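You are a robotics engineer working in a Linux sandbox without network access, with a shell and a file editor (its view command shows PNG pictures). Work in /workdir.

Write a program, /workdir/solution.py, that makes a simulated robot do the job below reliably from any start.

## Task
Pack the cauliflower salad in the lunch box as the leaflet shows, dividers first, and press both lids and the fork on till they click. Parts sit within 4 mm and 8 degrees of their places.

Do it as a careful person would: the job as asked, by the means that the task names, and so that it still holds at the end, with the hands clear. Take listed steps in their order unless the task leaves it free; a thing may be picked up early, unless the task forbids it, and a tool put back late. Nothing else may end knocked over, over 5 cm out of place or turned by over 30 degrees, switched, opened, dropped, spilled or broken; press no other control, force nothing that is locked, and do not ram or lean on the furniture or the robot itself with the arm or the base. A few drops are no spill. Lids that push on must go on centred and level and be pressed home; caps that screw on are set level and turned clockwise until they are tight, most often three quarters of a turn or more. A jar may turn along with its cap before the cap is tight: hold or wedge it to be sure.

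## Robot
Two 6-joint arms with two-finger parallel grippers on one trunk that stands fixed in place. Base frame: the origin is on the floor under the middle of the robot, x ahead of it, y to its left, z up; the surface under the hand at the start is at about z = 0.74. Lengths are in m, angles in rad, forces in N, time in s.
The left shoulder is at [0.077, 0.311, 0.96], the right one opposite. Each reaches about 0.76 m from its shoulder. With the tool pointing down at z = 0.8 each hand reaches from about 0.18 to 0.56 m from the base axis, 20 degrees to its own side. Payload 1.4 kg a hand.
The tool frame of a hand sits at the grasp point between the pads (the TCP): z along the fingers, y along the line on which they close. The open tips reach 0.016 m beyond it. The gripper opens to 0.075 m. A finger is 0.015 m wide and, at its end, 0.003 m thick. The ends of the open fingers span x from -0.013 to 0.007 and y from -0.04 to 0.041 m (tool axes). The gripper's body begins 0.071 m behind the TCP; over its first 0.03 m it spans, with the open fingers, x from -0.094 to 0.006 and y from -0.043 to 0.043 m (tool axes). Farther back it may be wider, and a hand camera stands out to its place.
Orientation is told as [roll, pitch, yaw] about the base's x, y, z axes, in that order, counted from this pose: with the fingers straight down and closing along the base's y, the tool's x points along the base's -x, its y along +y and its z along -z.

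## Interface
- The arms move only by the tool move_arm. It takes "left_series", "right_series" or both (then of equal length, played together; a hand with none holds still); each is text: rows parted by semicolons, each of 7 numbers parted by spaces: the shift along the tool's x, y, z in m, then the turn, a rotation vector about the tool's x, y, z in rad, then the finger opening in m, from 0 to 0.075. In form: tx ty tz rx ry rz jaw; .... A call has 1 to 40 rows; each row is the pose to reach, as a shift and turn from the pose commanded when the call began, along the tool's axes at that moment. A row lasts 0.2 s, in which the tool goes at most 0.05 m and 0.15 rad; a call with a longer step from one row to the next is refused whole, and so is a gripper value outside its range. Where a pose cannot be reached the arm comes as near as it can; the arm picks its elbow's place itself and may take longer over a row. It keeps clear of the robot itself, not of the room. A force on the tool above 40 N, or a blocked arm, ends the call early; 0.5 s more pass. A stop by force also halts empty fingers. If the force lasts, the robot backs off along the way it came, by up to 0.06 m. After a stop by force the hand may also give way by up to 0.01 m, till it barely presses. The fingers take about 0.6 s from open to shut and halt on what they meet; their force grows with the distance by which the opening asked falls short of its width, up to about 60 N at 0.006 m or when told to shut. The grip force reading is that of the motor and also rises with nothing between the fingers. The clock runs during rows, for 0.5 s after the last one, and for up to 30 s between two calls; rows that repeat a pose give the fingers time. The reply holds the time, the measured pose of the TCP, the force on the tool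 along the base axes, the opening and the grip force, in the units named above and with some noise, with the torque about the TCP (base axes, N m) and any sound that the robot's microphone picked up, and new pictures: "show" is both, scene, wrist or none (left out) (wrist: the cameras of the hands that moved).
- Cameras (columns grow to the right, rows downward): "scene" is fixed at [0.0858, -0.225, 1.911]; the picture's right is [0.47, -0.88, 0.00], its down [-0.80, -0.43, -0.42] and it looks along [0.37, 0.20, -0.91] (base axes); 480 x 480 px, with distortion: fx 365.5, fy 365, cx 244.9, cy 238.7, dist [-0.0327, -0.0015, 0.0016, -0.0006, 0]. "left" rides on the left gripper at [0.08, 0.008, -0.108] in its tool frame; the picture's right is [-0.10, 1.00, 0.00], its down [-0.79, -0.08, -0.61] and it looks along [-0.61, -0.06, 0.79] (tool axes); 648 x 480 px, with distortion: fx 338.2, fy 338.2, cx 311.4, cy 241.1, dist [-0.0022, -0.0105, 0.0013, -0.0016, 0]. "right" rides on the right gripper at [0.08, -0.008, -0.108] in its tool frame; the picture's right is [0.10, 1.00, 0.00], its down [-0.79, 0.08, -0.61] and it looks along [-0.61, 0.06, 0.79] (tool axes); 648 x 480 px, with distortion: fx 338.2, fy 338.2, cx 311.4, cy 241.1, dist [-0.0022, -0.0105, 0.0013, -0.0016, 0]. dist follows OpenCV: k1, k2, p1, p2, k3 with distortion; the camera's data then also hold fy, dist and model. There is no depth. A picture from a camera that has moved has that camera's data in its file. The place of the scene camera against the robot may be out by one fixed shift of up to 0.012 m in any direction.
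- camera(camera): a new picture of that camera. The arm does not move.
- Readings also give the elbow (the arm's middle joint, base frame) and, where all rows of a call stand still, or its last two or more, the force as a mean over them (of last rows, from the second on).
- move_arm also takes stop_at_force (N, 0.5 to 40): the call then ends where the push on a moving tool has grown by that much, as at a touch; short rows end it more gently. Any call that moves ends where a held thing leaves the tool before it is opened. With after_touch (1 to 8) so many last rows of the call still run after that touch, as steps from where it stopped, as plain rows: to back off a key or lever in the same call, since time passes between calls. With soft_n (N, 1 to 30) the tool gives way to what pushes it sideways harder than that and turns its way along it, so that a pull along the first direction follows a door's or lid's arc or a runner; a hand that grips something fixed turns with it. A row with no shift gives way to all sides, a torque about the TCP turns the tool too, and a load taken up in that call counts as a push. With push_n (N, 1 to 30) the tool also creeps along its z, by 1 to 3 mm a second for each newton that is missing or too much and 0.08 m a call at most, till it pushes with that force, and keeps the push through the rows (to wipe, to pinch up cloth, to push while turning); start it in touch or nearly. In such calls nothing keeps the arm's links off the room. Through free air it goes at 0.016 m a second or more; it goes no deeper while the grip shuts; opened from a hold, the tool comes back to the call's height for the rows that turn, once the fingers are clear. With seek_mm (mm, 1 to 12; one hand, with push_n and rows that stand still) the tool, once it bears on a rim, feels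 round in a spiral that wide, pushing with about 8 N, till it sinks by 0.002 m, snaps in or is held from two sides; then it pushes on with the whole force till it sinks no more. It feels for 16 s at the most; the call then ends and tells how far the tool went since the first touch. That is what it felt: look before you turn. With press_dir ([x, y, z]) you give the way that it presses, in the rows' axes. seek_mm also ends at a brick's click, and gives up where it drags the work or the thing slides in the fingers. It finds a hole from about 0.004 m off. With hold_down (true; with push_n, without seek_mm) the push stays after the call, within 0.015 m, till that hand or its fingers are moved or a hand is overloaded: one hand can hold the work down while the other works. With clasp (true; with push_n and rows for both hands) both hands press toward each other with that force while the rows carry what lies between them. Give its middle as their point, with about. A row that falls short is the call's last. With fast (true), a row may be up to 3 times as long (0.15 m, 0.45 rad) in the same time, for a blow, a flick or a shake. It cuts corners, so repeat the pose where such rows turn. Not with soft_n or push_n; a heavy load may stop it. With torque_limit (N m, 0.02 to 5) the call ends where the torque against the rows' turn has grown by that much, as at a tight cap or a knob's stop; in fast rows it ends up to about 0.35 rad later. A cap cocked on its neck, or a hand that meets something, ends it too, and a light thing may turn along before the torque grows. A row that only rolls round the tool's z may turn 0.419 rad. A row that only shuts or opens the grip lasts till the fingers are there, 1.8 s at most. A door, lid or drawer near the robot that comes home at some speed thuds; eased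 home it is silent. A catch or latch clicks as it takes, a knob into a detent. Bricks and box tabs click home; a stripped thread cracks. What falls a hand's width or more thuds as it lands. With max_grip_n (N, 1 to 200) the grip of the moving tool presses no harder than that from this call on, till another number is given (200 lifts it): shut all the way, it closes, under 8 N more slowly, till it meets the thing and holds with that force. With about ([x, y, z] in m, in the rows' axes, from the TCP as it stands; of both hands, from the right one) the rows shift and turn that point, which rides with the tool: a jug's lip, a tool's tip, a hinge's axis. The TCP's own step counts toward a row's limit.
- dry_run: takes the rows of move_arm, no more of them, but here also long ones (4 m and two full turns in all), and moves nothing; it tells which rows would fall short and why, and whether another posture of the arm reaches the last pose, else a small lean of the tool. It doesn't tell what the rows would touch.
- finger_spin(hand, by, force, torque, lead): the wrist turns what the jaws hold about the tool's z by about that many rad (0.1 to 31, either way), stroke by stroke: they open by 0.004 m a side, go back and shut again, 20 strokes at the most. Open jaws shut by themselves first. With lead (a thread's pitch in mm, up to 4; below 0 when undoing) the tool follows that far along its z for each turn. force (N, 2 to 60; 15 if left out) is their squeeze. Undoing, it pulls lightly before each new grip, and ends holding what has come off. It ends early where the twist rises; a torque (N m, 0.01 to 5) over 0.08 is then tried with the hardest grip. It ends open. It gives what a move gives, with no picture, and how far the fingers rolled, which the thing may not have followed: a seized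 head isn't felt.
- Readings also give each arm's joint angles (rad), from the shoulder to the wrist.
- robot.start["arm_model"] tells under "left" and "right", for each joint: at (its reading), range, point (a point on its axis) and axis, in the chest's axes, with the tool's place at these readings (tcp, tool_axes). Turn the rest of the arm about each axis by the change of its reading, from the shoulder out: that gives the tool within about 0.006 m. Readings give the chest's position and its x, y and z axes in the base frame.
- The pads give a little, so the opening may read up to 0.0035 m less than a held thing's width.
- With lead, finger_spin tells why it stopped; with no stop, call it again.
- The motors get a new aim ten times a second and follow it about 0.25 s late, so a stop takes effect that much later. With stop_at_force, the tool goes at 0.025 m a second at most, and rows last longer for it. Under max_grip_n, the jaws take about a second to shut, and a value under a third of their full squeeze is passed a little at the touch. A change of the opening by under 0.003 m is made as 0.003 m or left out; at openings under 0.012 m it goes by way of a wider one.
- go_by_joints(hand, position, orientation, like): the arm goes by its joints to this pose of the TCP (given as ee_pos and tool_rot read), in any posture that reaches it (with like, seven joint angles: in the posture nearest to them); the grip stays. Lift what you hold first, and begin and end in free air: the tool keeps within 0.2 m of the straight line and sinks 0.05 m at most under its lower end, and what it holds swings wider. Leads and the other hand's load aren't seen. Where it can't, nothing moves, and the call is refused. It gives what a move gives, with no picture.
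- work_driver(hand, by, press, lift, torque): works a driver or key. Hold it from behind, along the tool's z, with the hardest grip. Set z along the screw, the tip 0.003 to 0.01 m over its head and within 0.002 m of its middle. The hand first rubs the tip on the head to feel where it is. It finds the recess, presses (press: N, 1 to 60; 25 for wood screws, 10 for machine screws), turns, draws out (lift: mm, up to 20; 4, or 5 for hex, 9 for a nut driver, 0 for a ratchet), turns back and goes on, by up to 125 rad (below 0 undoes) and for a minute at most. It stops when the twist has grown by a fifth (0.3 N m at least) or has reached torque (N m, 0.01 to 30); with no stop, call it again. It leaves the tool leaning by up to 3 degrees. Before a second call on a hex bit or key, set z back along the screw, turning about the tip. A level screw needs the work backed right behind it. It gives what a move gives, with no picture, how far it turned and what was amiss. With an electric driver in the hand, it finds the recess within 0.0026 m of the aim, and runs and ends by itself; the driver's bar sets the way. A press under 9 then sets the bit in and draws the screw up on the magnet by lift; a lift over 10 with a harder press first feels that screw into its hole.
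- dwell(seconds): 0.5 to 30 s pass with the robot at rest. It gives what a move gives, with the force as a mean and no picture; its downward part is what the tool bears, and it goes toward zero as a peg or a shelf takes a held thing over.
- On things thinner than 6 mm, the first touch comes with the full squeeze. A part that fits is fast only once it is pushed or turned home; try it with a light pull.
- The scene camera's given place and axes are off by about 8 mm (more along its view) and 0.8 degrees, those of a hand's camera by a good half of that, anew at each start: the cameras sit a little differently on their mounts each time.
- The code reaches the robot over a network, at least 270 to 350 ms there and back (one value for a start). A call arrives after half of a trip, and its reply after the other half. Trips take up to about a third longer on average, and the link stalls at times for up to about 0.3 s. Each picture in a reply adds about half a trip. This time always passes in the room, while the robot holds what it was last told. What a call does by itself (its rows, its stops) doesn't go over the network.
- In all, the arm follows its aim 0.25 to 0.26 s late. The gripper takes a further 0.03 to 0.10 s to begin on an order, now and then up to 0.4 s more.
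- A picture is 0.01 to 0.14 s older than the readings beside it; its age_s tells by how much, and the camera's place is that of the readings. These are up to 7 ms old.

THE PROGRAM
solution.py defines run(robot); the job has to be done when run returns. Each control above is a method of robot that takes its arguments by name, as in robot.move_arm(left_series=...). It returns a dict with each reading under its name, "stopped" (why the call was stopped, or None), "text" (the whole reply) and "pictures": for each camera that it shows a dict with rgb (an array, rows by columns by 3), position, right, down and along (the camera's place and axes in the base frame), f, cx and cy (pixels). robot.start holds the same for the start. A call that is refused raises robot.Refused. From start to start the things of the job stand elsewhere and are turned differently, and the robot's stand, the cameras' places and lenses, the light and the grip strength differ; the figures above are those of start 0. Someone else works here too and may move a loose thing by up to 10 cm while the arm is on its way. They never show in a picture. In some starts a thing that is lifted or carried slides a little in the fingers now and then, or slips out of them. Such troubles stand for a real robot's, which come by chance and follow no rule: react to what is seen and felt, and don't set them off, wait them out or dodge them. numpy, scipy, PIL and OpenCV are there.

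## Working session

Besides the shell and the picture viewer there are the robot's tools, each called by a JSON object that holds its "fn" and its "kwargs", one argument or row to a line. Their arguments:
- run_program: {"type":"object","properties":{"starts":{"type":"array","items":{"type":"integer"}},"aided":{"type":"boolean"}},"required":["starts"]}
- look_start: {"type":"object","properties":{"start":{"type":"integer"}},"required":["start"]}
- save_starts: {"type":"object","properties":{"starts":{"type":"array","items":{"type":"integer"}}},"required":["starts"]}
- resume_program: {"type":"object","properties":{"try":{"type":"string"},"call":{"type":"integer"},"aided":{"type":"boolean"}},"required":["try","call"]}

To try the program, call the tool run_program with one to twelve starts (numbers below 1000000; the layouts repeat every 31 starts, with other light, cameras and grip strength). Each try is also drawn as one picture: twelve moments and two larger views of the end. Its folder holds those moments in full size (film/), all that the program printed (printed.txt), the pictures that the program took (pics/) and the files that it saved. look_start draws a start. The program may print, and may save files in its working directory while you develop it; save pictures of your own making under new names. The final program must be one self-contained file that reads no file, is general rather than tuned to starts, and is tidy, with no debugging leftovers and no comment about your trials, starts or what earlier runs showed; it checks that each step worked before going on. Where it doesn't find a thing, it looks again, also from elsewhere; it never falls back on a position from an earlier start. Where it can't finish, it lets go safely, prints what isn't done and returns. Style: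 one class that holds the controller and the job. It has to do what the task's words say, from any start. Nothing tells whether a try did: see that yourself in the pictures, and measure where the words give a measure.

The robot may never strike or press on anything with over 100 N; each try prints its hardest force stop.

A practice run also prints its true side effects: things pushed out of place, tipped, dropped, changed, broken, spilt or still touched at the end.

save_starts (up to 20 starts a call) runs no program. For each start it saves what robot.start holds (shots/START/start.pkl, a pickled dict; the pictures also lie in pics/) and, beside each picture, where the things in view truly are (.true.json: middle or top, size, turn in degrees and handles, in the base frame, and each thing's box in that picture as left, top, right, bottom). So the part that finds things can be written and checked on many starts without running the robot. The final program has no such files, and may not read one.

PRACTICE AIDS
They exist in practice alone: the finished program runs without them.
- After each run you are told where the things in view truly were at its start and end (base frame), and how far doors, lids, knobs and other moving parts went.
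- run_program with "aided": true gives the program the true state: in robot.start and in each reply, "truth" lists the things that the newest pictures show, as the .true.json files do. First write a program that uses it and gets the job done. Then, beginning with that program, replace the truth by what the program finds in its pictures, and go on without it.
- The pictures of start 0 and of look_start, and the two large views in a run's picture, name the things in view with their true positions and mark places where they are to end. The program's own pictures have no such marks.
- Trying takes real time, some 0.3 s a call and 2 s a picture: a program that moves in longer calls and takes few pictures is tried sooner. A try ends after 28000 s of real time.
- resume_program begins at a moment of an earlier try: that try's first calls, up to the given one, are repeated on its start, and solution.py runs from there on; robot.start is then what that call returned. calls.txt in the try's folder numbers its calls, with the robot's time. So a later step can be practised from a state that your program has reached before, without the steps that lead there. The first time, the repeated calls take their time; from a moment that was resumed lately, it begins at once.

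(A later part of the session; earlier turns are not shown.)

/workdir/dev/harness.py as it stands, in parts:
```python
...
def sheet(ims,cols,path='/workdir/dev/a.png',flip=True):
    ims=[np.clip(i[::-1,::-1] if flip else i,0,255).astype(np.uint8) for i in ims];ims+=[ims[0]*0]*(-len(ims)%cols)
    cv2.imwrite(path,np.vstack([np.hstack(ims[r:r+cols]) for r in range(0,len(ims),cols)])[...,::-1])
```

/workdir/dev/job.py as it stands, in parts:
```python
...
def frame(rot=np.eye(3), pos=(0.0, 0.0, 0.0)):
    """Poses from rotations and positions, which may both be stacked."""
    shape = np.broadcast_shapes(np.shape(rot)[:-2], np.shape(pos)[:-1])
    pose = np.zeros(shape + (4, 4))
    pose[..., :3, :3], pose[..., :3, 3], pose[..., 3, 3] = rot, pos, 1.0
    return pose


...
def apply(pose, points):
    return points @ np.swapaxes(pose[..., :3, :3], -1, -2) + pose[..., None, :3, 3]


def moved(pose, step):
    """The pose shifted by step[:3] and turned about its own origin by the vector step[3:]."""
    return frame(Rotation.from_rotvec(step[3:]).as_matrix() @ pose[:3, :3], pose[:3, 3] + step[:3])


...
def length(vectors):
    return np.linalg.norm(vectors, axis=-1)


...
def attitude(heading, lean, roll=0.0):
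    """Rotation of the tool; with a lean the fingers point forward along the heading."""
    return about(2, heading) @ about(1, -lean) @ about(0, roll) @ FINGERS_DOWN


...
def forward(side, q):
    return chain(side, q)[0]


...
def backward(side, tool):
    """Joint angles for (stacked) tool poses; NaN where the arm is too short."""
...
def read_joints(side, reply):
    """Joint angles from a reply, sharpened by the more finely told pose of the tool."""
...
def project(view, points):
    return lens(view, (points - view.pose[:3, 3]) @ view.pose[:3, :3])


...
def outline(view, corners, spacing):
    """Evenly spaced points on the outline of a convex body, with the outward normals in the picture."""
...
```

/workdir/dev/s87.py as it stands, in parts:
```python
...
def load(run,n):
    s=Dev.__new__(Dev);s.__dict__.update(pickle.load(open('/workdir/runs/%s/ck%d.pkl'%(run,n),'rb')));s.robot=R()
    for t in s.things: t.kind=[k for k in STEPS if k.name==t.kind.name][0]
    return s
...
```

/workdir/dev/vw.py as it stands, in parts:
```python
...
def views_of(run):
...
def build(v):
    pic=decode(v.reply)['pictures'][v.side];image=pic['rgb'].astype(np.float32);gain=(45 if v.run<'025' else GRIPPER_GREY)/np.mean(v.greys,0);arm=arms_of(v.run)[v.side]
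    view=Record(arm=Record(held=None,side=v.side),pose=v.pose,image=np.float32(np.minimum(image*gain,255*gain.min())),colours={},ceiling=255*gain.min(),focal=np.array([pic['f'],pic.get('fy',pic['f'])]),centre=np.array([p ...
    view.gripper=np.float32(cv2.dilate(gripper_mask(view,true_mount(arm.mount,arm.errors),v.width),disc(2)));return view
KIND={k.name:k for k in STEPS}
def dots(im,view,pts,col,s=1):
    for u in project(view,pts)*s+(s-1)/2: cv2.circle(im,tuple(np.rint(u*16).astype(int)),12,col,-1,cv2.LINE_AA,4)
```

View /workdir/dev/a.png

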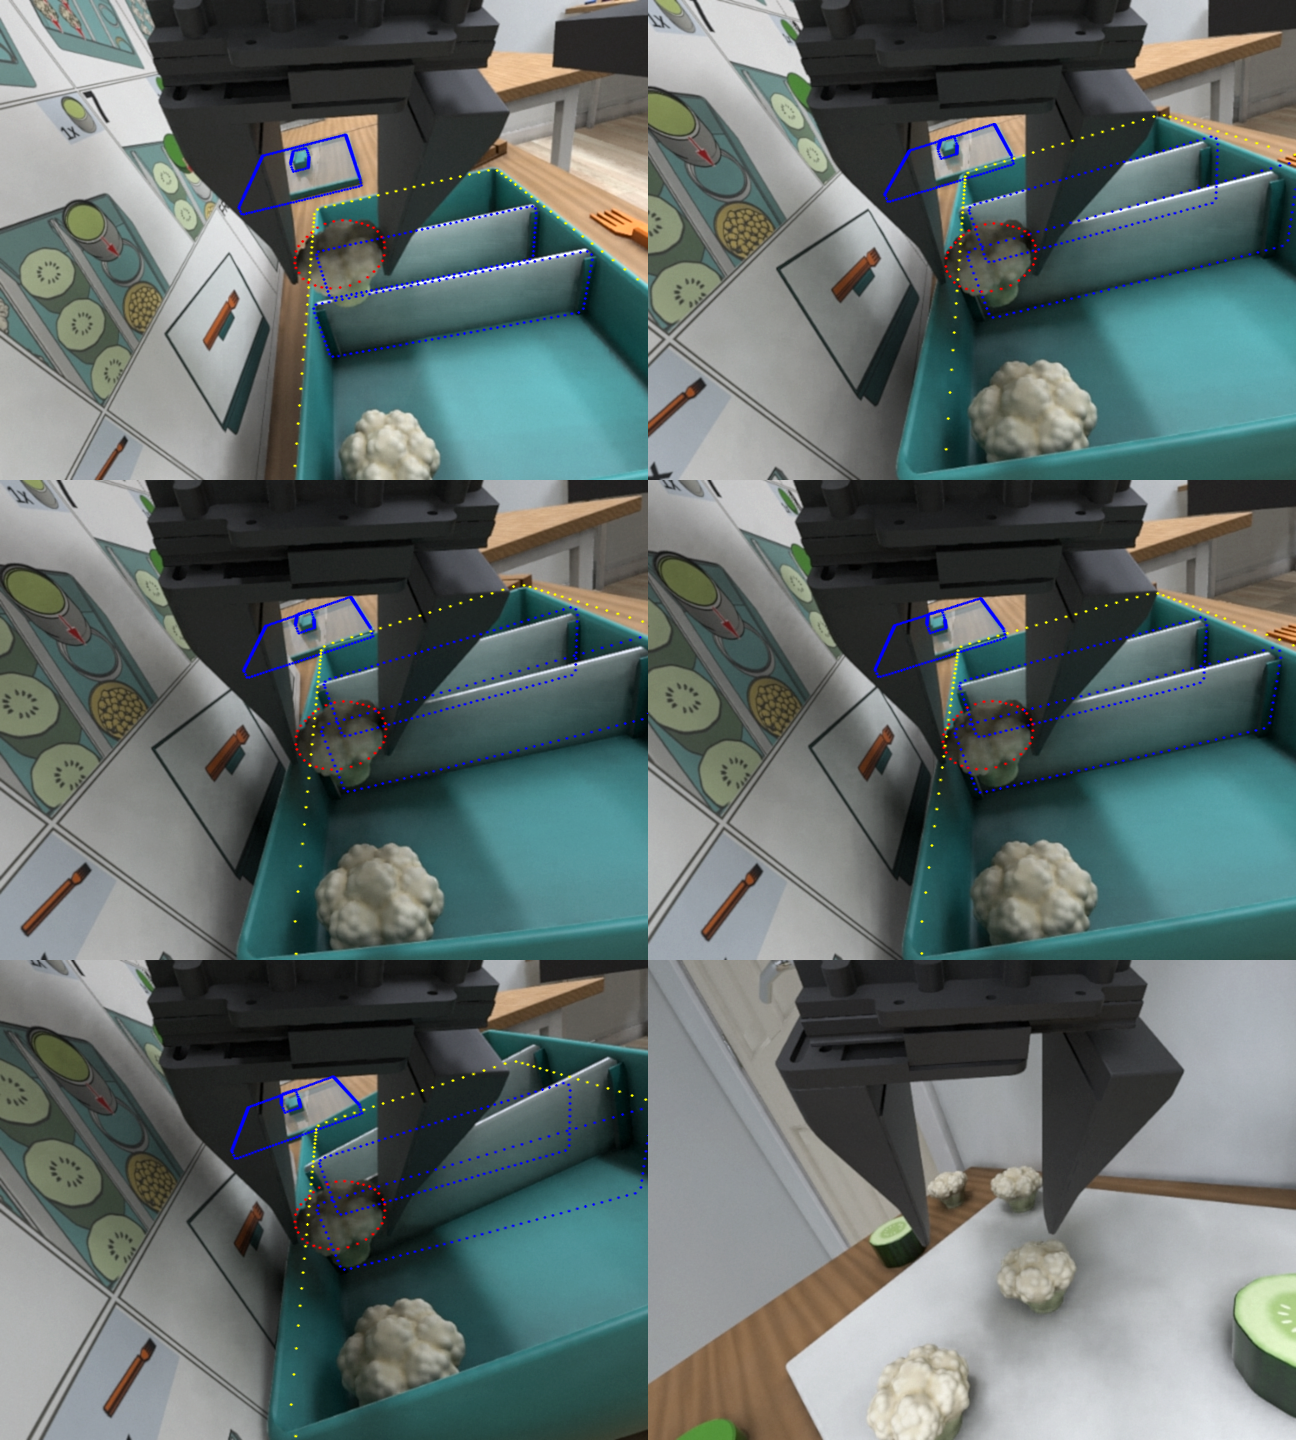

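```bash
cd /workdir/dev; cat > lagdata.py <<'EOF'
from vw import *
def aims_of(run):
    """(call, side, aim, motor, force, rows) after each move, rebuilt from the log"""
    L=load('/workdir/runs/'+run);cmd={s:forward(s,read_joints(s,L[0][2])) for s in('left','right')};out=[]
    for i,(a,b,r) in enumerate(L):
        if a=='move_arm':
            for s in cmd:
                if s+'_series' in b:
                    rows=np.array([[float(x) for x in row.split()] for row in b[s+'_series'].split(';')])
                    P=cmd[s]@np.array([moved(np.eye(4),row[:6]) for row in rows]);cmd[s]=P[-1]
                    out.append(Record(n=i,side=s,aims=backward(s,P),aim=backward(s,cmd[s]),q=read_joints(s,r),F=np.array(r.get(s+'_mean force',r[s+'_ft_force'])),stopped=r['stopped']))
        if a=='go_by_joints':
            o=b['orientation'];cmd[b['hand']]=frame(attitude(o[2],-o[1],o[0]),b['position'])
    return out
if __name__=='__main__':
    run,side,a,b=sys.argv[1],sys.argv[2],int(sys.argv[3]),int(sys.argv[4]);last=None
    for f in sorted(glob.glob('/workdir/runs/%s/ck*.pkl'%run),key=lambda f:int(f.split('ck')[-1][:-4]))[:14]:
        A=[x for x in pickle.load(open(f,'rb'))['arms'] if x.side==side][0];print(f.split('/')[-1],np.rint(A.lag*1e3).astype(int).tolist())
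    for m in aims_of(run):
        if m.side!=side: continue
        if a<=m.n<=b and last is not None:
            print('%4d'%m.n,'q',' '.join('%5.2f'%x for x in m.q[1:4]),'| dq',' '.join('%5.0f'%x for x in (m.q-last.q)*1e3),'| lag',' '.join('%4.0f'%x for x in (m.aim-m.q)*1e3),'| F',m.F.round(0))
        last=m
EOF
OMP_NUM_THREADS=1 python lagdata.py 033_start41 left 25 240
```

```text
ck72.pkl [[-9, -35, -19, -21, -18, -15], [9, 25, 13, 21, 18, 15]]
ck97.pkl [[-9, -35, -19, -21, -18, -15], [9, 25, 13, 21, 18, 15]]
ck126.pkl [[-9, -35, -19, -21, -18, -15], [9, 25, 13, 21, 18, 15]]
ck133.pkl [[-9, -35, -19, -21, -18, -15], [9, 25, 13, 21, 18, 15]]
ck158.pkl [[-9, -35, -19, -25, -18, -15], [9, 25, 14, 21, 18, 17]]
ck222.pkl [[-9, -40, -16, -16, -18, -27], [11, 86, 49, 69, 28, 17]]
ck267.pkl [[-9, -44, -17, -26, -17, -22], [11, 74, 25, 69, 22, 15]]
ck298.pkl [[-9, -42, -17, -21, -16, -19], [11, 62, 12, 66, 21, 18]]
ck338.pkl [[-9, -42, -17, -21, -16, -19], [11, 62, 12, 66, 21, 18]]
ck382.pkl [[-9, -42, -17, -21, -16, -19], [11, 62, 12, 66, 21, 18]]
ck424.pkl [[-9, -42, -17, -21, -16, -19], [11, 62, 12, 66, 21, 18]]
ck459.pkl [[-9, -42, -21, -24, -16, -18], [11, 44, 14, 60, 21, 18]]
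ck495.pkl [[-9, -41, -21, -20, -16, -20], [11, 31, 13, 55, 20, 18]]
ck534.pkl [[-9, -41, -21, -20, -16, -20], [11, 31, 13, 55, 20, 18]]
  29 q  0.52 -0.04  0.63 | dq -1212   482  -251  -446    16   -68 | lag   -7   21  -16   16  -15   17 | F [-6.  5. -1.]
  31 q  1.07 -0.94  1.40 | dq  -263   550  -904   770   590 -1454 | lag   -6   32  -29   26   16  -21 | F [-6. 10. -2.]
  33 q  0.78 -0.40  1.12 | dq   711  -289   542  -284 -1337  2836 | lag    8   24  -13    9  -21   13 | F [-10.  -0.  -1.]
  35 q  0.17  0.72 -0.02 | dq  -141  -609  1115 -1133   240  -465 | lag   -7  -29   17  -24   17  -15 | F [ 5. -0. -1.]
  37 q  0.40  0.49  0.08 | dq  -577   232  -230    93  1098 -2026 | lag   -9   20  -19   17   18  -14 | F [-2.  6.  0.]
  39 q  0.93 -0.85  1.38 | dq   570   524 -1337  1305 -1029   751 | lag    8   26  -17   22  -18   16 | F [-10.   3.  -2.]
  41 q  1.01 -0.83  1.26 | dq  -543    83    16  -118   846   720 | lag    5   37  -43   29  -19   18 | F [-7.  9. -2.]
  43 q  0.10  0.82 -0.13 | dq    61  -911  1649 -1391  -127  -223 | lag    6  -26   19  -29  -11  -16 | F [ 3. -5. -1.]
  45 q  0.72 -0.16  0.66 | dq   387   623  -980   791  -528 -1204 | lag    7  -38   23  -30  -20  -17 | F [ 8. -3. -0.]
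  47 q  0.26  0.23  0.66 | dq  -317  -464   392     0   328  2080 | lag    6  -30   18  -29  -17   22 | F [ 4. -6.  1.]
  48 q  0.35  0.13  0.66 | dq    65    89   -95    -2   -38    87 | lag    5   21  -21   19  -17   17 | F [-5.  4. -2.]
  50 q  0.66 -0.20  0.91 | dq  -364   315  -329   250   650 -1786 | lag   -7   28  -27   29   17  -23 | F [-3.  8. -1.]
  52 q  0.67  0.02  0.53 | dq   807     3   212  -378 -1481  1268 | lag    8   28  -26   30  -21   23 | F [-8. -0.  0.]
  54 q  0.38  0.16  0.92 | dq  -372  -284   143   388   810  -791 | lag   -4   21  -20   22   12  -16 | F [-5.  5. -1.]
  56 q  0.68 -0.40  1.03 | dq   407   295  -560   107   -40   201 | lag    4   35  -36   29  -13   13 | F [-9.  1. -2.]
  58 q  0.69 -0.42  1.04 | dq   436    11   -17     8    16   -12 | lag    3   26  -20   21   12  -13 | F [-10.  -2.  -2.]
  60 q  0.33  0.21  0.91 | dq   221  -359   633  -127   -36   196 | lag   11  -28   18  -25  -16   18 | F [6. 2. 0.]
  62 q  0.23  0.38  0.87 | dq  -596  -102   163   -37    29  -188 | lag   -7   17  -23   15   16  -16 | F [-5.  1. -1.]
  64 q  0.07  0.19  1.11 | dq   708  -157  -189   242   -14    52 | lag    3   17  -19   17  -13   10 | F [-4. -3. -3.]
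 128 q  0.25  0.64  0.38 | dq  -535   181   456  -729  -491   880 | lag   -7   19  -19  -25  -17   18 | F [-5. -0.  1.]
 130 q  0.51  0.17  0.79 | dq  -230   258  -479   405   506  -936 | lag   -8   20  -20   20   17  -17 | F [-6.  2. -1.]
 132 q  0.34  0.50  0.56 | dq  -244  -167   337  -234   560 -1181 | lag  -10   21  -20   21   21  -21 | F [-5.  4. -0.]
 134 q  0.20  0.81 -0.00 | dq   388  -143   303  -558  -957  1761 | lag    8   19  -22   25  -20   23 | F [-5. -1.  1.]
 136 q  0.20  0.80  0.00 | dq     3     3    -5     7    -7     7 | lag    5   16  -18   18  -13   16 | F [-5. -1.  0.]
 137 q  0.24  0.80 -0.02 | dq    -0    43    -1   -24    -2     5 | lag    5   18  -14  -27  -10   17 | F [-5. -1.  2.]
 138 q  0.31  0.84 -0.15 | dq     2    70    39  -131     0     6 | lag    3   18   17  -30  -11   13 | F [ 0. -0.  4.]
 139 q  0.37  0.84 -0.20 | dq    -1    55     4   -47    -0    -1 | lag    4   21    9  -27  -10   12 | F [-0.  0.  3.]
 140 q  0.37  0.84 -0.20 | dq    -1    -0     0    -5    -1     1 | lag    4   16    9  -27  -10   11 | F [-0. -0.  3.]
 141 q  0.41  0.84 -0.25 | dq    -0    42     1   -49     0    -1 | lag    4   19    8  -15  -10   12 | F [1. 0. 3.]
 142 q  0.45  0.87 -0.32 | dq     1    37    23   -65     9    -4 | lag    3   19   12  -26   16  -17 | F [1. 0. 3.]
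 143 q  0.45  0.87 -0.33 | dq    -1     0     5   -13     6    -6 | lag    4   19    7  -12    9  -11 | F [0. 0. 3.]
 144 q  0.18  0.81 -0.00 | dq     1  -264   -65   328    -0    -1 | lag    3  -26  -19   14   10  -10 | F [-0. -1. -4.]
 145 q  0.95 -0.50  0.95 | dq  -567   764 -1304   956   744  1262 | lag   -7  -27    8  -25   20   14 | F [ 5. -3. -1.]
 147 q  0.95 -0.44  0.89 | dq    -0    -2    55   -67     0     3 | lag   -4  -25   16  -24   12   19 | F [ 6. -5. -0.]
 148 q  0.99 -0.43  0.86 | dq    -1    47    14   -30     0    -0 | lag   -3   23   -1  -24   12   12 | F [-3.  3.  2.]
 149 q  1.04 -0.43  0.80 | dq    -1    42    -1   -54     1   -11 | lag   -2   25   -0  -21   10  -15 | F [-3.  3.  2.]
 150 q  1.04 -0.42  0.80 | dq     0    -2    11    -3    -0    -1 | lag   -3   21   10  -15   11  -10 | F [ 2. -1.  1.]
 151 q  1.04 -0.42  0.80 | dq    -0    -0    -0    -3    -1     1 | lag   -2   21   10  -25   11  -11 | F [ 1. -0.  1.]
 152 q  1.04 -0.42  0.80 | dq    -0     1    -1     0     1    11 | lag   -2   20   11  -19   10   14 | F [-1.  1.  2.]
 154 q  1.06 -0.42  0.77 | dq     0    24     2   -25    -1   -13 | lag   -3   27    9  -20   11  -18 | F [0. 1. 2.]
 155 q  1.06 -0.42  0.77 | dq    -1     1     0    -0     1   -15 | lag   -2   18    9  -18   10  -15 | F [-1.  1.  2.]
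 156 q  1.06 -0.42  0.77 | dq     0     1    -0     0    -0    -4 | lag   -2   18    9  -18   11  -12 | F [-1.  1.  2.]
 157 q  0.95 -0.48  0.96 | dq     7  -112   -65   186    -1     7 | lag    6  -41  -21   19   11   13 | F [-1. -0. -4.]
 159 q  0.17  0.70  0.29 | dq   458  -785  1187  -668  -297 -1494 | lag    7  -24    9  -16   14  -18 | F [ 6. -1. -1.]
 161 q  0.16  0.70  0.29 | dq     0    -1     1    -0     3    -1 | lag    7  -23    8  -16   11  -16 | F [ 5. -1. -1.]
 162 q  0.22  0.70  0.27 | dq    -0    59    -1   -24     1    -8 | lag    5   18    9  -23   11  -18 | F [-1. -0.  2.]
 163 q  0.27  0.75  0.15 | dq     1    52    47  -115    -9     7 | lag    3   19   19  -29  -16   15 | F [ 0. -1.  3.]
 164 q  0.32  0.77  0.08 | dq    -1    45    25   -71     1     2 | lag    5   21   14  -28  -13   19 | F [ 0. -1.  3.]
 165 q  0.32  0.77  0.08 | dq    -0     0    -0    -2     1    -0 | lag    5   15   12  -30  -14   21 | F [-0. -0.  3.]
 166 q  0.32  0.77  0.08 | dq     1     1     0    -1    -1     5 | lag    3   14   12  -21  -13   19 | F [-0. -0.  2.]
 167 q  0.36  0.78  0.04 | dq    -1    40     1   -39    16     1 | lag    4   18   11  -22   14   13 | F [-0. -1.  3.]
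 168 q  0.40  0.78  0.01 | dq    16    38    -0   -32   -23    12 | lag    5   17   11  -25  -16   11 | F [-0. -1.  3.]
 169 q  0.40  0.78  0.01 | dq     0     1     0    -1    -0     0 | lag    5   16   11  -24  -16   11 | F [-1. -1.  3.]
 170 q  0.18  0.68  0.31 | dq     2  -217   -91   305    -1    -0 | lag    2  -29  -19   19  -11   11 | F [-0. -1. -4.]
 171 q  1.02 -0.71  0.93 | dq  -370   838 -1390   619  -288   684 | lag   -6   33  -37   31  -20   17 | F [-11.   6.  -1.]
 173 q  1.04 -0.71  0.91 | dq     0    22    -5   -22   -23     2 | lag   -5   25  -10  -28  -14   12 | F [-9.  5. -0.]
 174 q  1.10 -0.71  0.88 | dq    -1    55    -1   -24     1    -1 | lag   -4   21   -9  -28  -12   14 | F [-9.  5.  0.]
 175 q  1.09 -0.65  0.75 | dq     0    -9    63  -132    -1    13 | lag   -4   26   46   -8  -12   11 | F [ 6. -3.  8.]
 176 q  1.09 -0.65  0.76 | dq    -0     3    -6     7     1    -2 | lag   -4   42   23   64  -13  -22 | F [-5.  3.  5.]
 177 q  1.08 -0.62  0.73 | dq    -1   -14    30   -26     1    -1 | lag   -3   35   43   46  -14  -30 | F [ 7. -3.  8.]
 178 q  1.08 -0.63  0.73 | dq     1     1    -1    -1     4    -1 | lag   -5   50   22   73   18  -34 | F [ 2. -1.  7.]
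 180 q  1.12 -0.72  0.81 | dq    -3    42   -93    80     6    11 | lag   -2   59  -14   41   22   19 | F [-11.   5.   4.]
 181 q  1.11 -0.68  0.74 | dq    -0    -9    38   -75    15     7 | lag   -2   41   49   13   13    6 | F [ 4. -3.  9.]
 182 q  1.11 -0.68  0.74 | dq     0     1    -3     6     3   -10 | lag   -2   58   29   85   10  -37 | F [-2.  1.  8.]
 183 q  1.11 -0.68  0.74 | dq    -1    -0     1    -1    -4    -0 | lag   -1   65   26   96  -22  -25 | F [-1.  1.  8.]
 185 q  1.20 -0.89  0.92 | dq    17    92  -202   175   -41    73 | lag   10   64   16   40  -14   10 | F [-12.   5.   6.]
 186 q  1.19 -0.85  0.87 | dq    -0   -16    38   -42    10   -27 | lag    7   62   53   -7   27  -16 | F [ 4. -3. 13.]
 187 q  1.19 -0.85  0.89 | dq    -1     4    -7    13     2    23 | lag    8   79   38   58   30    8 | F [-9.  3. 10.]
 188 q  1.19 -0.86  0.89 | dq    -0     1    -2     3     1     2 | lag    8   87   33   67   31    6 | F [-9.  3.  9.]
 190 q  1.25 -0.98  0.98 | dq    -0    59  -127    93     1    12 | lag    8   88   14   43   37    9 | F [-10.   4.  10.]
 191 q  1.24 -0.94  0.91 | dq     0   -12    42   -71    15     2 | lag    8   72   59   19   24    6 | F [ 0. -2. 13.]
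 192 q  1.24 -0.95  0.94 | dq    -1     4   -14    29   -10     4 | lag    8   93   50   67  -13    2 | F [-9.  3. 12.]
 193 q  1.24 -0.95  0.94 | dq     0    -4     9    -4    -2     0 | lag    8  110   27   87   -9    2 | F [-1. -1. 14.]
 194 q  1.21 -0.87  0.86 | dq     2   -32    76   -77    -1     1 | lag    6  101   69    5   -8    1 | F [-1. -0. 17.]
 195 q  1.21 -0.87  0.87 | dq    -0     4    -5     8     0     2 | lag    6  127   42   81   -8   -1 | F [-7.  3. 15.]
 196 q  1.20 -0.86  0.85 | dq     0    -9    17   -21    -1    -0 | lag    6   79   72  -36   -7   -1 | F [ 2. -1. 16.]
 198 q  1.28 -1.03  0.99 | dq    -0    76  -171   147    -7     0 | lag    6   83   59   45   -0   -1 | F [-10.   4.  12.]
 199 q  1.28 -1.03  1.01 | dq    -2     1    -4    14     5   -15 | lag    8  109   40   67   37  -25 | F [-8.  4. 14.]
 200 q  1.26 -0.98  0.94 | dq    -1   -18    50   -71    17    -0 | lag    9   90   51   38   23  -22 | F [-2.  0. 14.]
 201 q  1.26 -0.98  0.94 | dq     1    -2     4     4    -7     1 | lag    8   77   83   80  -19  -22 | F [-2.  0. 13.]
 202 q  1.23 -0.91  0.89 | dq     0   -29    66   -57    -2    -1 | lag    8  104   76   17  -18  -21 | F [-3.  1. 18.]
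 203 q  1.24 -0.93  0.90 | dq     0     8   -16    15     0    -4 | lag    8  124   60   85  -12  -31 | F [-8.  3. 16.]
 204 q  1.24 -0.98  1.02 | dq     1     4   -50   125   -12    -6 | lag    7  -46   -6    8   -0  -16 | F [-2.  1. -3.]
 205 q  0.81 -0.14  0.97 | dq  -352  -435   843   -55   701 -2002 | lag   -5   19    9  -18   12  -12 | F [ 1. -0.  1.]
 207 q  0.74 -0.14  0.91 | dq     1   -69     0   -61   -17    16 | lag   -5  -38    8  -20  -16   15 | F [ 4. -5. -1.]
 208 q  0.85 -0.13  0.86 | dq    -2   116     3   -48     3    -0 | lag   -3   29    5  -11  -15   11 | F [ 0. -0.  2.]
 209 q  0.83 -0.06  0.79 | dq     0   -25    74   -72    -1     5 | lag   -4  -41   16  -23  -14   15 | F [ 4. -6. -2.]
 210 q  0.83 -0.09  0.79 | dq     0     0   -27     0    -1   -20 | lag   -4  -31  -20  -12  -13  -16 | F [ 0.  0. -3.]
 211 q  0.83 -0.09  0.79 | dq    -1     0    -2    -1     1     8 | lag   -3  -31  -24  -10  -14   20 | F [-1.  1. -2.]
 212 q  0.83 -0.10  0.79 | dq     0    -1    -9     1    21    -1 | lag   -3  -30  -19  -11   14   13 | F [-0.  0. -3.]
 213 q  0.88 -0.11  0.79 | dq     0    51    -7    -1    -5    24 | lag   -3   61   -5  -49  -31   -2 | F [-5.  6. 10.]
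 214 q  0.86 -0.11  0.76 | dq    -1   -23    -1   -22   -16    -0 | lag   -2  -38   -4  -22  -17   -2 | F [ 2. -2. -3.]
 215 q  0.85 -0.11  0.76 | dq    -0    -0    -0    -0    -0    -0 | lag   -2  -37   -4  -21  -17   -2 | F [ 2. -2. -3.]
 216 q  0.76 -0.23  1.04 | dq    -6   -95  -126   278     1   -19 | lag   -7  -40  -16   18  -13  -15 | F [ 1.  1. -3.]
 217 q  0.44  0.47  0.34 | dq   259  -315   702  -701  -824  1540 | lag    7   23  -21   27  -15   17 | F [-5.  2.  1.]
 219 q  0.80 -0.23  1.00 | dq  -157   357  -701   657   444  -859 | lag   -6   26  -19   19   16  -20 | F [-6.  6.  0.]
 221 q  0.70 -0.02  0.93 | dq  -135  -106   210   -73   406 -1114 | lag   -9   22  -15   17   17  -18 | F [-4.  7.  0.]
 223 q  0.99 -0.54  1.09 | dq   789   295  -523   170    96   407 | lag    6   29  -17   16   17   14 | F [-10.   1.   0.]
 225 q  1.00 -0.55  1.10 | dq     0     5    -5     5     3    -1 | lag    6   23  -12   11   15   15 | F [-9.  1.  0.]
 226 q  0.94 -0.48  1.00 | dq     1   -59    74   -96   -17     1 | lag    5  -39   19  -23  -15   12 | F [10. -3. -1.]
 227 q  1.03 -0.48  0.94 | dq    -2    95     1   -62   -17   -18 | lag    7   25   18  -23    5  -14 | F [-1. -0.  2.]
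 228 q  0.98 -0.41  0.87 | dq     1   -51    70   -69    30    23 | lag    6  -41   18  -19   18   13 | F [ 9. -3. -2.]
 229 q  0.98 -0.43  0.88 | dq     0     2   -25     2   -15    -1 | lag    6  -34  -15  -18  -13   12 | F [-1. -1. -3.]
 230 q  0.98 -0.43  0.87 | dq    -0    -1     1    -1     1     7 | lag    6  -33  -13  -17  -12   13 | F [ 1. -1. -2.]
 231 q  0.98 -0.39  0.84 | dq     1    -3    43   -34    13   -14 | lag    5  -31   34  -34   19  -16 | F [ 8. -2. -1.]
 232 q  0.98 -0.37  0.81 | dq     1    -2    21   -27    -0     1 | lag    5  -29    9  -10   17  -17 | F [ 8. -2. -1.]
 233 q  1.01 -0.37  0.82 | dq    -2    28    -5     3     4     1 | lag    7   78  -33  -13   13   23 | F [-1. -1.  4.]
 236 q  1.00 -0.39  0.82 | dq    -0    -0   -17    -0    -1     1 | lag    0    0  -16    0    1   -1 | F [-4.  1. -0.]
 237 q  1.01 -0.39  0.82 | dq    -2     0    -2     2     1    -0 | lag    2   -0  -14   -1   -0   -1 | F [-2.  0. -0.]
 238 q  0.91 -0.49  1.07 | dq     1   -96  -101   248     1    -0 | lag    1  -38  -30   27   -1   -1 | F [-0.  0. -4.]
 239 q  1.06 -0.65  0.81 | dq  -366   155  -157  -261  -822  1728 | lag  -13   33  -23   28  -27   19 | F [-10.   6.  -0.]
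 240 q  1.08 -0.69  0.84 | dq    -3    18   -40    34    -5    20 | lag  -12   28  -10   13  -31   16 | F [-11.   6.   0.]
```

```bash
cd /workdir/dev; cat > s88.py <<'EOF'
"""crops around a kind of thing: RUN kind x y n1 n2 ..."""
from vw import *
run,k=sys.argv[1],KIND[sys.argv[2]];p=np.array([float(sys.argv[3]),float(sys.argv[4]),.76]);ns=[int(a) for a in sys.argv[5:]];ims=[]
for v in views_of(run):
    if v.n not in ns: continue
    view=build(v);S=3;im=cv2.resize(np.clip(view.image,0,255).astype(np.uint8),None,fx=S,fy=S,interpolation=cv2.INTER_CUBIC)
    own=[P for n,P,pl,h in v.things if n==k.name and length(P[:2,3]-p[:2])<.03]
    for P in own:
        for piece in k.parts: dots(im,view,outline(view,apply(P,piece.corners),.006)[0],(255,0,0),S)
    u=np.clip(project(view,p[None])[0],(75,75),(648-75,480-75))*S;u=u.astype(int)
    im=im[u[1]-225:u[1]+225,u[0]-225:u[0]+225].copy();cv2.putText(im,str(v.n),(5,20),0,.7,(255,255,0),2);ims.append(im)
sheet(ims,3)
EOF
OMP_NUM_THREADS=1 python s88.py 033_start42 "dressing pot" 0.422 -0.056 519 535 540 545 596 602; cp a.png b.png;  OMP_NUM_THREADS=1 python s88.py 033_start40 "cucumber chunk" 0.298 0.04 533 535 537 539 542 551
```

```text
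(no output)
```

View /workdir/dev/b.png

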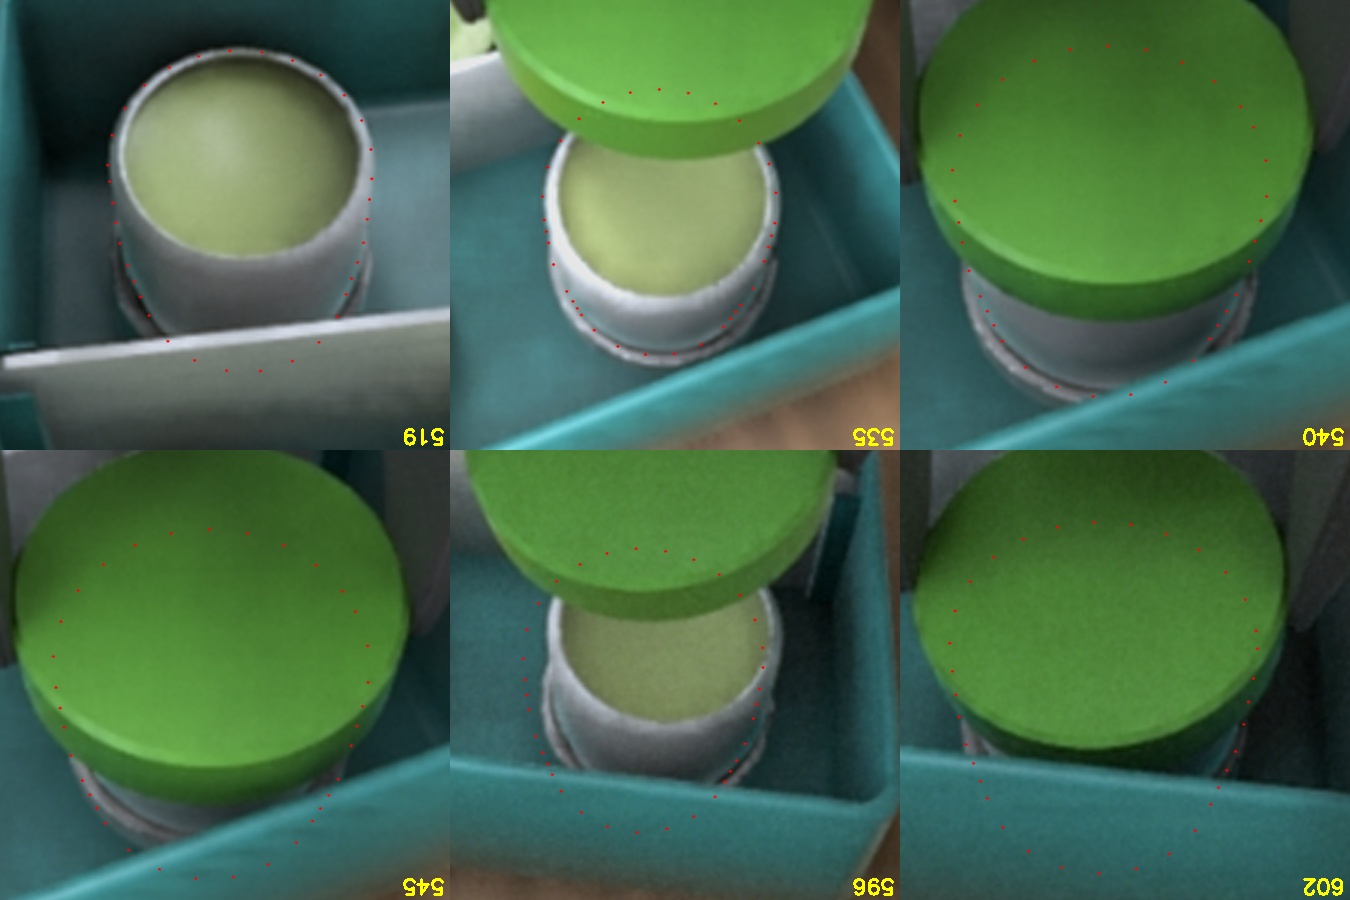

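View /workdir/dev/a.png

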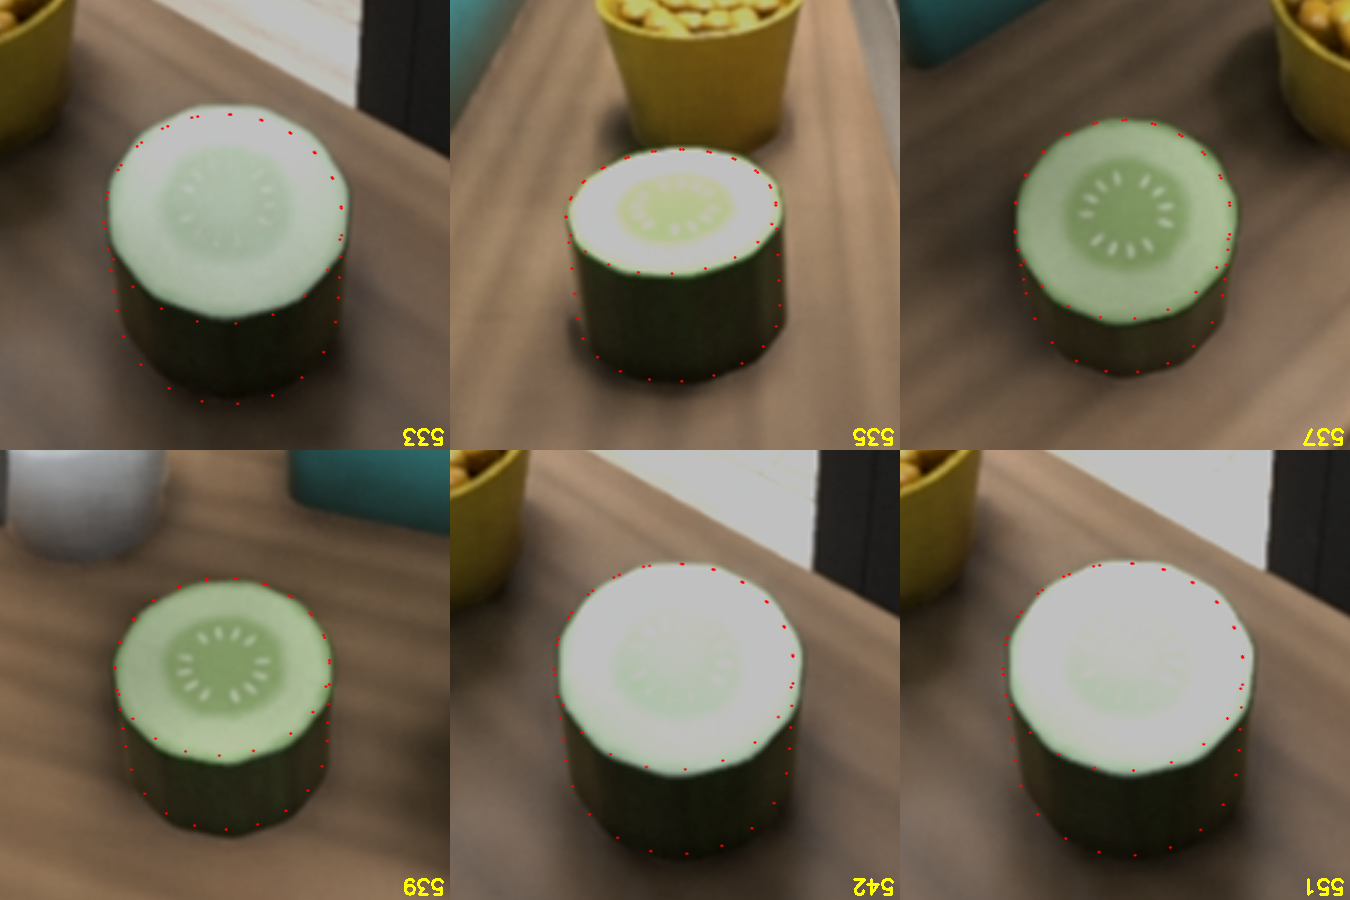

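```bash
cd /workdir/dev; OMP_NUM_THREADS=1 python s88.py 033_start41 floret 0.329 -0.153 263 265 267 567; cp a.png b.png;  OMP_NUM_THREADS=1 python s88.py 033_start41 floret 0.511 -0.052 600 602 604 606 647 649 651 681 683; cd ..; sed -n '/DONE floret/,/PICK lunch box lid/p' runs/033_start41/printed.txt | grep -v "grip sc" | cut -c1-150
```

```text
685 DONE floret
685 PICK cucumber chunk [0.345 0.091] right cost1.1 direct
687   confirm cucumber 1 sc0.95 seen1.00 d [-0.6, -0.1, 0.7] e[0.0, -0.2, 0.2] t0/0
697   down [-0.1, 0.2, -1.5] [0.0, 0.3, 0.5] att [-0.0, 15.0, 0.0] F [-4.0, -6.0, 1.0]
709   down [2.1, 0.5, 1.2] [0.7, 0.5, -0.1] att [84.0, 14.0, -11.0] F [1.0, 1.0, 2.0]
713   let go est[-3.0, 0.4, 3.7] t9 F [-5.0, -1.0, 1.0]
716   confirm cucumber 1 sc0.90 seen0.75 d [-1.2, 0.7, 0.3] est[-1.3, 0.5, 0.3] t0 TRUE[-0.8, 0.9, -0.0] t0
716 PICK cucumber chunk [0.565 0.206] left cost2.6 [0.39 0.  ]
719   confirm cucumber 1 sc0.73 seen1.00 d [-2.7, 1.9, 0.5] e[-0.5, 1.7, -1.8] t0/0
728   down [1.1, -0.6, 1.1] [0.2, -0.1, 0.1] att [-120.0, -19.0, 0.0] F [0.0, 0.0, 3.0]
739   down [-0.6, 1.5, -0.1] [0.6, 0.7, 0.6] att [-150.0, -19.0, -0.0] F [-2.0, 3.0, 3.0]
742   confirm cucumber 1 sc0.76 seen1.00 d [-0.8, 2.9, 0.3] e[-0.6, 0.9, 0.3] t0/0
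742 PICK cucumber chunk [0.388 0.003] right cost1.1 direct
746   confirm cucumber 1 sc0.95 seen1.00 d [-1.3, -1.0, 0.4] e[-1.9, -0.1, 0.7] t0/0
755   down [0.3, -0.1, 0.5] [0.1, -0.6, -0.0] att [-45.0, 15.0, -0.0] F [0.0, -0.0, 3.0]
765   down [-2.0, -0.6, -1.1] [0.1, 0.7, 0.1] att [78.0, 15.0, 11.0] F [-2.0, -0.0, 3.0]
769   let go est[5.7, 2.1, 6.8] t11 F [-7.0, -2.0, 1.0]
772   confirm cucumber 1 sc0.86 seen0.81 d [5.1, 2.0, 0.6] est[4.7, 2.8, 0.6] t0 TRUE[4.7, 2.7, -0.0] t0
772 INSPECT 1
778   confirm cucumber 3 sc0.87 seen0.94 d [0.1, 0.5, -0.5] est[4.6, 3.3, 0.2] t0 TRUE[4.7, 2.7, -0.0] t0
778 SLIDE side_strokes est[4.6, 3.3, 0.2] t0 TRUE[4.7, 2.7, -0.0] t0
781   confirm cucumber 1 sc0.72 seen0.78 d [0.0, 0.1, 0.2] est[4.6, 3.4, 0.4] t0 TRUE[4.7, 2.9, -0.0] t0
789   down [-0.4, -0.8, -0.3] [1.0, -0.2, -0.0] att [-80.0, -0.0, 0.0] F [1.0, 1.0, 2.0]
793   slid to est[4.4, 3.3, 0.4] t0
793 STUDY cucumber chunk [ 0.455 -0.097]
799   studied [0.9] est[-1.7, 1.2, 0.2] t0 TRUE[-2.1, 0.7, -0.0] t0
799 PICK cucumber chunk [0.546 0.457] left cost2.2 [0.39 0.  ]
802   confirm cucumber 1 sc0.93 seen1.00 d [-1.5, 0.1, 0.7] e[0.3, 1.6, -0.9] t0/0
809   down [-6.0, -2.9, -0.5] [-0.2, 1.8, 0.0] att [120.0, -19.0, -0.0] F [-8.0, -4.0, 1.0]
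822   down [1.3, -1.7, 0.8] [-0.7, 0.3, -0.1] att [-150.0, -18.0, 0.0] F [-1.0, 1.0, 2.0]
825   confirm cucumber 1 sc0.77 seen1.00 d [1.6, -0.8, 0.3] e[-0.3, 1.2, 0.3] t0/0
825 PICK cucumber chunk [ 0.391 -0.001] right cost0.7 direct
829   confirm cucumber 1 sc0.98 seen1.00 d [-0.6, -1.1, 0.5] e[-0.9, 0.1, 0.8] t0/0
838   down [-1.3, -0.6, -0.7] [0.0, 0.8, -0.1] att [-30.0, 15.0, -0.0] F [3.0, 2.0, -3.0]
849   down [4.6, 1.5, 3.2] [0.7, -0.0, -0.3] att [81.0, 14.0, 0.0] F [-7.0, -2.0, 1.0]
853   let go est[0.2, -0.3, 0.1] t0 F [-1.0, -0.0, 1.0]
856   confirm cucumber 1 sc0.89 seen0.72 d [0.7, -0.0, 0.2] est[0.7, 0.1, 0.2] t0 TRUE[0.7, 0.1, -0.0] t0
856 INSPECT 3
862   confirm cucumber 3 sc0.85 seen0.94 d [0.4, -0.0, -0.2] est[0.8, 0.1, 0.1] t1 TRUE[0.7, 0.1, -0.0] t0
862   confirm cucumber 3 sc0.82 seen0.84 d [4.6, -0.7, -0.1] est[3.3, 0.5, 0.1] t0 TRUE[3.3, 0.4, -0.0] t0
862   confirm cucumber 3 sc0.90 seen0.76 d [0.0, 0.3, -0.1] est[-1.6, 1.3, 0.0] t0 TRUE[-2.1, 0.8, -0.0] t0
862 SLIDE side_strokes est[3.3, 0.5, 0.1] t0 TRUE[3.3, 0.4, -0.0] t0
862   NO SLIDE
862 NO PLAN cucumber chunk [ 0.555 -0.115  0.745] 0.4
862 SLIDE top_strokes est[3.3, 0.5, 0.1] t0 TRUE[3.3, 0.4, -0.0] t0
862   NO SLIDE
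862 PICK cucumber chunk [ 0.503 -0.107] right cost1.5 [0.39 0.  ]
864   confirm cucumber 1 sc0.91 seen0.69 d [0.0, -0.1, 0.2] est[0.9, -0.1, 0.3] t1 TRUE[0.7, 0.1, -0.0] t0
874   down [-0.9, -0.7, -1.7] [0.8, 0.7, -0.5] att [81.0, 19.0, -1.0] F [-1.0, -0.0, 2.0]
885   down [1.6, 1.6, 0.4] [0.9, -0.0, 0.6] att [0.0, 19.0, -0.0] F [-0.0, -0.0, 3.0]
888   confirm cucumber 1 sc0.97 seen1.00 d [2.7, 2.7, 1.1] e[0.9, -1.3, 1.1] t0/0
888 SLIDE side_strokes est[3.3, 0.5, 0.1] t0 TRUE[3.3, 0.6, -0.0] t0
888   NO SLIDE
888 NO PLAN cucumber chunk [ 0.555 -0.115  0.745] 0.5
888 SLIDE top_strokes est[3.3, 0.5, 0.1] t0 TRUE[3.3, 0.6, -0.0] t0
891   confirm cucumber 1 sc0.85 seen1.00 d [-0.5, 0.2, 0.4] est[2.8, 0.6, 0.5] t0 TRUE[3.3, 0.6, -0.0] t0
899   down [4.0, 1.2, 11.5] [1.6, -0.1, 0.4] att [0.0, 30.0, 0.0] F [-2.0, -0.0, 8.0]
901   slid to est[-12.5, 2.4, 0.5] t0
901 STUDY cucumber chunk [ 0.54  -0.111]
907   studied [0.86, 0.28, 0.26, 0.28, 0.23, 0.28, 0.31, 0.36, 0.41] est[0.4, 1.9, 0.0] t0 TRUE[1.0, 2.1, -0.0] t0
907 PICK cucumber chunk [0.392 0.003] right cost0.2 direct
909   confirm cucumber 1 sc0.98 seen1.00 d [-2.0, -0.1, -0.2] e[-1.2, -1.4, 0.9] t0/0
915   down [0.4, 0.5, 0.2] [0.9, 0.2, -0.1] att [-0.0, 15.0, 0.0] F [-1.0, -0.0, 3.0]
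927   down [0.7, 0.2, -0.1] [0.6, 0.3, -0.3] att [81.0, 15.0, 0.0] F [-1.0, -0.0, 2.0]
928   let go est[0.4, 0.4, 1.4] t0 F [-3.0, -1.0, 1.0]
931   confirm cucumber 1 sc0.89 seen0.75 d [1.4, 0.8, 0.3] est[1.3, 1.0, 0.3] t0 TRUE[1.5, 1.2, -0.0] t0
931 INSPECT 3
937   confirm cucumber 3 sc0.86 seen0.95 d [0.5, 0.1, -0.3] est[1.5, 1.2, 0.0] t1 TRUE[1.5, 1.2, -0.0] t0
937   confirm cucumber 3 sc0.84 seen0.85 d [0.8, -0.1, -0.1] est[1.1, 1.9, -0.0] t0 TRUE[1.0, 2.1, -0.0] t0
937   confirm cucumber 3 sc0.92 seen0.72 d [0.0, 0.2, -0.0] est[-1.6, 1.4, -0.0] t1 TRUE[-1.1, 0.9, -0.0] t0
937 DONE cucumber chunk
937 PICK corn cup [0.356 0.174] right cost0.7 direct
939   confirm corn cup 1 sc0.96 seen1.00 d [-0.8, 1.3, 0.6] e[0.3, 0.6, 0.1] t0/0
947   down [-0.2, -0.8, -1.4] [0.5, -0.2, 0.0] att [60.0, 22.0, 0.0] F [2.0, 2.0, -3.0]
963   down [0.4, 0.6, 1.0] [1.5, 0.3, -0.3] att [111.0, 23.0, 0.0] F [-1.0, -0.0, 2.0]
963   let go est[0.1, 1.2, 1.1] t1 F [-1.0, -0.0, 2.0]
966   confirm corn cup 1 sc0.83 seen0.72 d [-0.5, -0.1, 0.1] est[-0.5, -0.1, 0.1] t0 TRUE[0.7, -0.2, -0.3] t0
966 DONE corn cup
966 PICK dressing pot [0.322 0.272] left cost1.5 [0.39 0.  ]
969   confirm dressing 1 sc1.00 seen1.00 d [-1.1, 0.4, 0.6] e[-1.7, 1.0, 1.0] t0/0
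977   down [2.2, -0.1, 0.2] [0.6, 0.4, -0.0] att [0.0, -15.0, 0.0] F [0.0, 1.0, 3.0]
989   down [1.0, -1.6, 1.1] [-0.7, -0.1, 0.1] att [-150.0, -16.0, 0.0] F [0.0, -0.0, 2.0]
992   confirm dressing 1 sc0.98 seen1.00 d [1.2, -2.6, 0.7] e[0.4, 0.4, 0.9] t0/0
992 PICK dressing pot [ 0.39  -0.003] right cost0.0 direct
996   confirm dressing 1 sc0.99 seen1.00 d [-1.2, -1.0, 0.1] e[-0.9, -0.6, 1.0] t0/0
1006   down [-1.9, -2.0, -2.4] [0.3, 1.0, 0.1] att [-45.0, 15.0, 0.0] F [1.0, 1.0, 2.0]
1016   down [-1.0, -0.1, 0.2] [0.1, 0.6, 0.4] att [80.0, 14.0, -0.0] F [-2.0, 0.0, 3.0]
1016   let go est[-1.2, -0.3, 0.2] t0 F [-2.0, 0.0, 3.0]
1019   confirm dressing 1 sc0.80 seen1.00 d [-0.6, -0.8, -0.3] est[-0.5, -0.9, -0.3] t0 TRUE[0.3, -0.7, -0.3] t0
1019 DONE dressing pot
1019 PICK dressing pot lid [0.378 0.398] left cost2.1 [0.39 0.  ]
1022   confirm dressing 1 sc1.00 seen1.00 d [0.4, 0.5, 0.4] e[1.1, 1.5, -0.1] t0/0
1028   down [0.7, -0.2, -0.4] [0.2, 0.5, -0.6] att [45.0, 0.0, 0.0] F [0.0, 0.0, 3.0]
1040   down [0.4, -0.8, 0.5] [-0.4, 0.1, -0.1] att [-150.0, -1.0, 0.0] F [-1.0, 2.0, 2.0]
1043   confirm dressing 1 sc0.51 seen1.00 d [-0.1, -1.6, -0.8] e[-0.9, 0.4, -0.8] t0/0
1043 PICK dressing pot lid [ 0.389 -0.002] right cost0.5 direct
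1048   confirm dressing 1 sc0.90 seen1.00 d [-0.3, -1.4, 0.2] e[-1.2, -1.0, -0.6] t0/0
1057   down [2.5, 3.1, 2.1] [0.8, 0.4, 0.2] att [150.0, -0.0, -0.0] F [-4.0, -5.0, 1.0]
1061   confirm dressing 1 sc0.84 seen0.61 d [-0.2, -0.8, -0.2] est[-0.5, -1.7, -0.4] t0 TRUE[-0.2, -0.9, -0.3] t0
1066   confirm dressing 1 sc0.35 seen0.21 d [1.0, -2.2, -0.1] est[0.8, -3.7, -0.5] t0 TRUE[-0.6, -1.0, -0.3] t0
1069   confirm dressing 1 sc0.09 seen0.13 d [-0.3, -0.5, -0.0] est[0.8, -3.7, -0.5] t0 TRUE[-0.6, -1.0, -0.3] t0
1071   down [1.9, -1.4, 3.8] [-0.1, 0.0, -0.1] att [111.0, 0.0, -0.0] F [-0.0, 1.0, 4.0]
1075   let go est[2.8, -4.6, 3.5] t0 F [-1.0, 1.0, 6.0]
1077 PRESS dressing pot lid
1080   confirm dressing 1 sc0.79 seen1.00 d [1.1, 4.3, -0.0] est[1.2, 0.7, 0.0] t0 TRUE[1.7, -0.6, 1.0] t0
1085   down [0.6, -0.4, 1.7] [2.0, 0.7, -0.4] att [66.0, 14.0, 0.0] F [-2.0, -0.0, 3.0]
   ! 1091 move_arm ['heard: snap']
1093   pressed 19 True
1093 DONE dressing pot lid
1093 INSPECT 6
1099   confirm floret 3 sc0.96 seen0.92 d [0.1, 0.0, -0.0] est[0.7, -0.3, -0.1] t0 TRUE[1.6, -0.9, 0.3] t0
1099   confirm floret 3 sc0.94 seen0.74 d [0.1, 0.0, 0.1] est[0.2, -0.2, 0.2] t0 TRUE[0.4, -0.7, 0.3] t0
1099   confirm floret 3 sc0.76 seen0.94 d [0.2, 0.2, -0.5] est[0.1, 2.4, -1.7] t0 TRUE[3.0, 5.8, -1.7] t66
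1099   confirm floret 3 sc0.98 seen0.99 d [0.0, -0.0, -0.0] est[-0.1, -0.9, -0.1] t0 TRUE[0.3, -1.1, 0.3] t0
1099   confirm floret 3 sc0.97 seen0.88 d [0.1, 0.1, 0.0] est[0.0, 1.4, 0.2] t0 TRUE[1.3, 1.4, 0.3] t0
1099   confirm floret 3 sc0.92 seen0.91 d [0.2, 0.3, 0.1] est[-1.8, -0.7, 0.3] t0 TRUE[-0.2, -0.3, 0.3] t0
1099 DONE floret
1099 INSPECT 3
1105   confirm cucumber 3 sc0.84 seen0.95 d [0.3, 0.0, -0.1] est[1.7, 1.2, -0.1] t1 TRUE[1.5, 1.2, -0.0] t0
1105   confirm cucumber 3 sc0.81 seen0.75 d [0.3, 0.2, -0.3] est[1.3, 2.1, -0.4] t1 TRUE[2.0, 2.3, -0.0] t0
1105   confirm cucumber 3 sc0.90 seen0.77 d [0.0, 0.0, 0.0] est[-1.6, 1.4, 0.0] t1 TRUE[-1.1, 0.9, -0.0] t0
1105 DONE cucumber chunk
1105 PICK lunch box lid [ 0.589 -0.412] right cost0.1 direct
```

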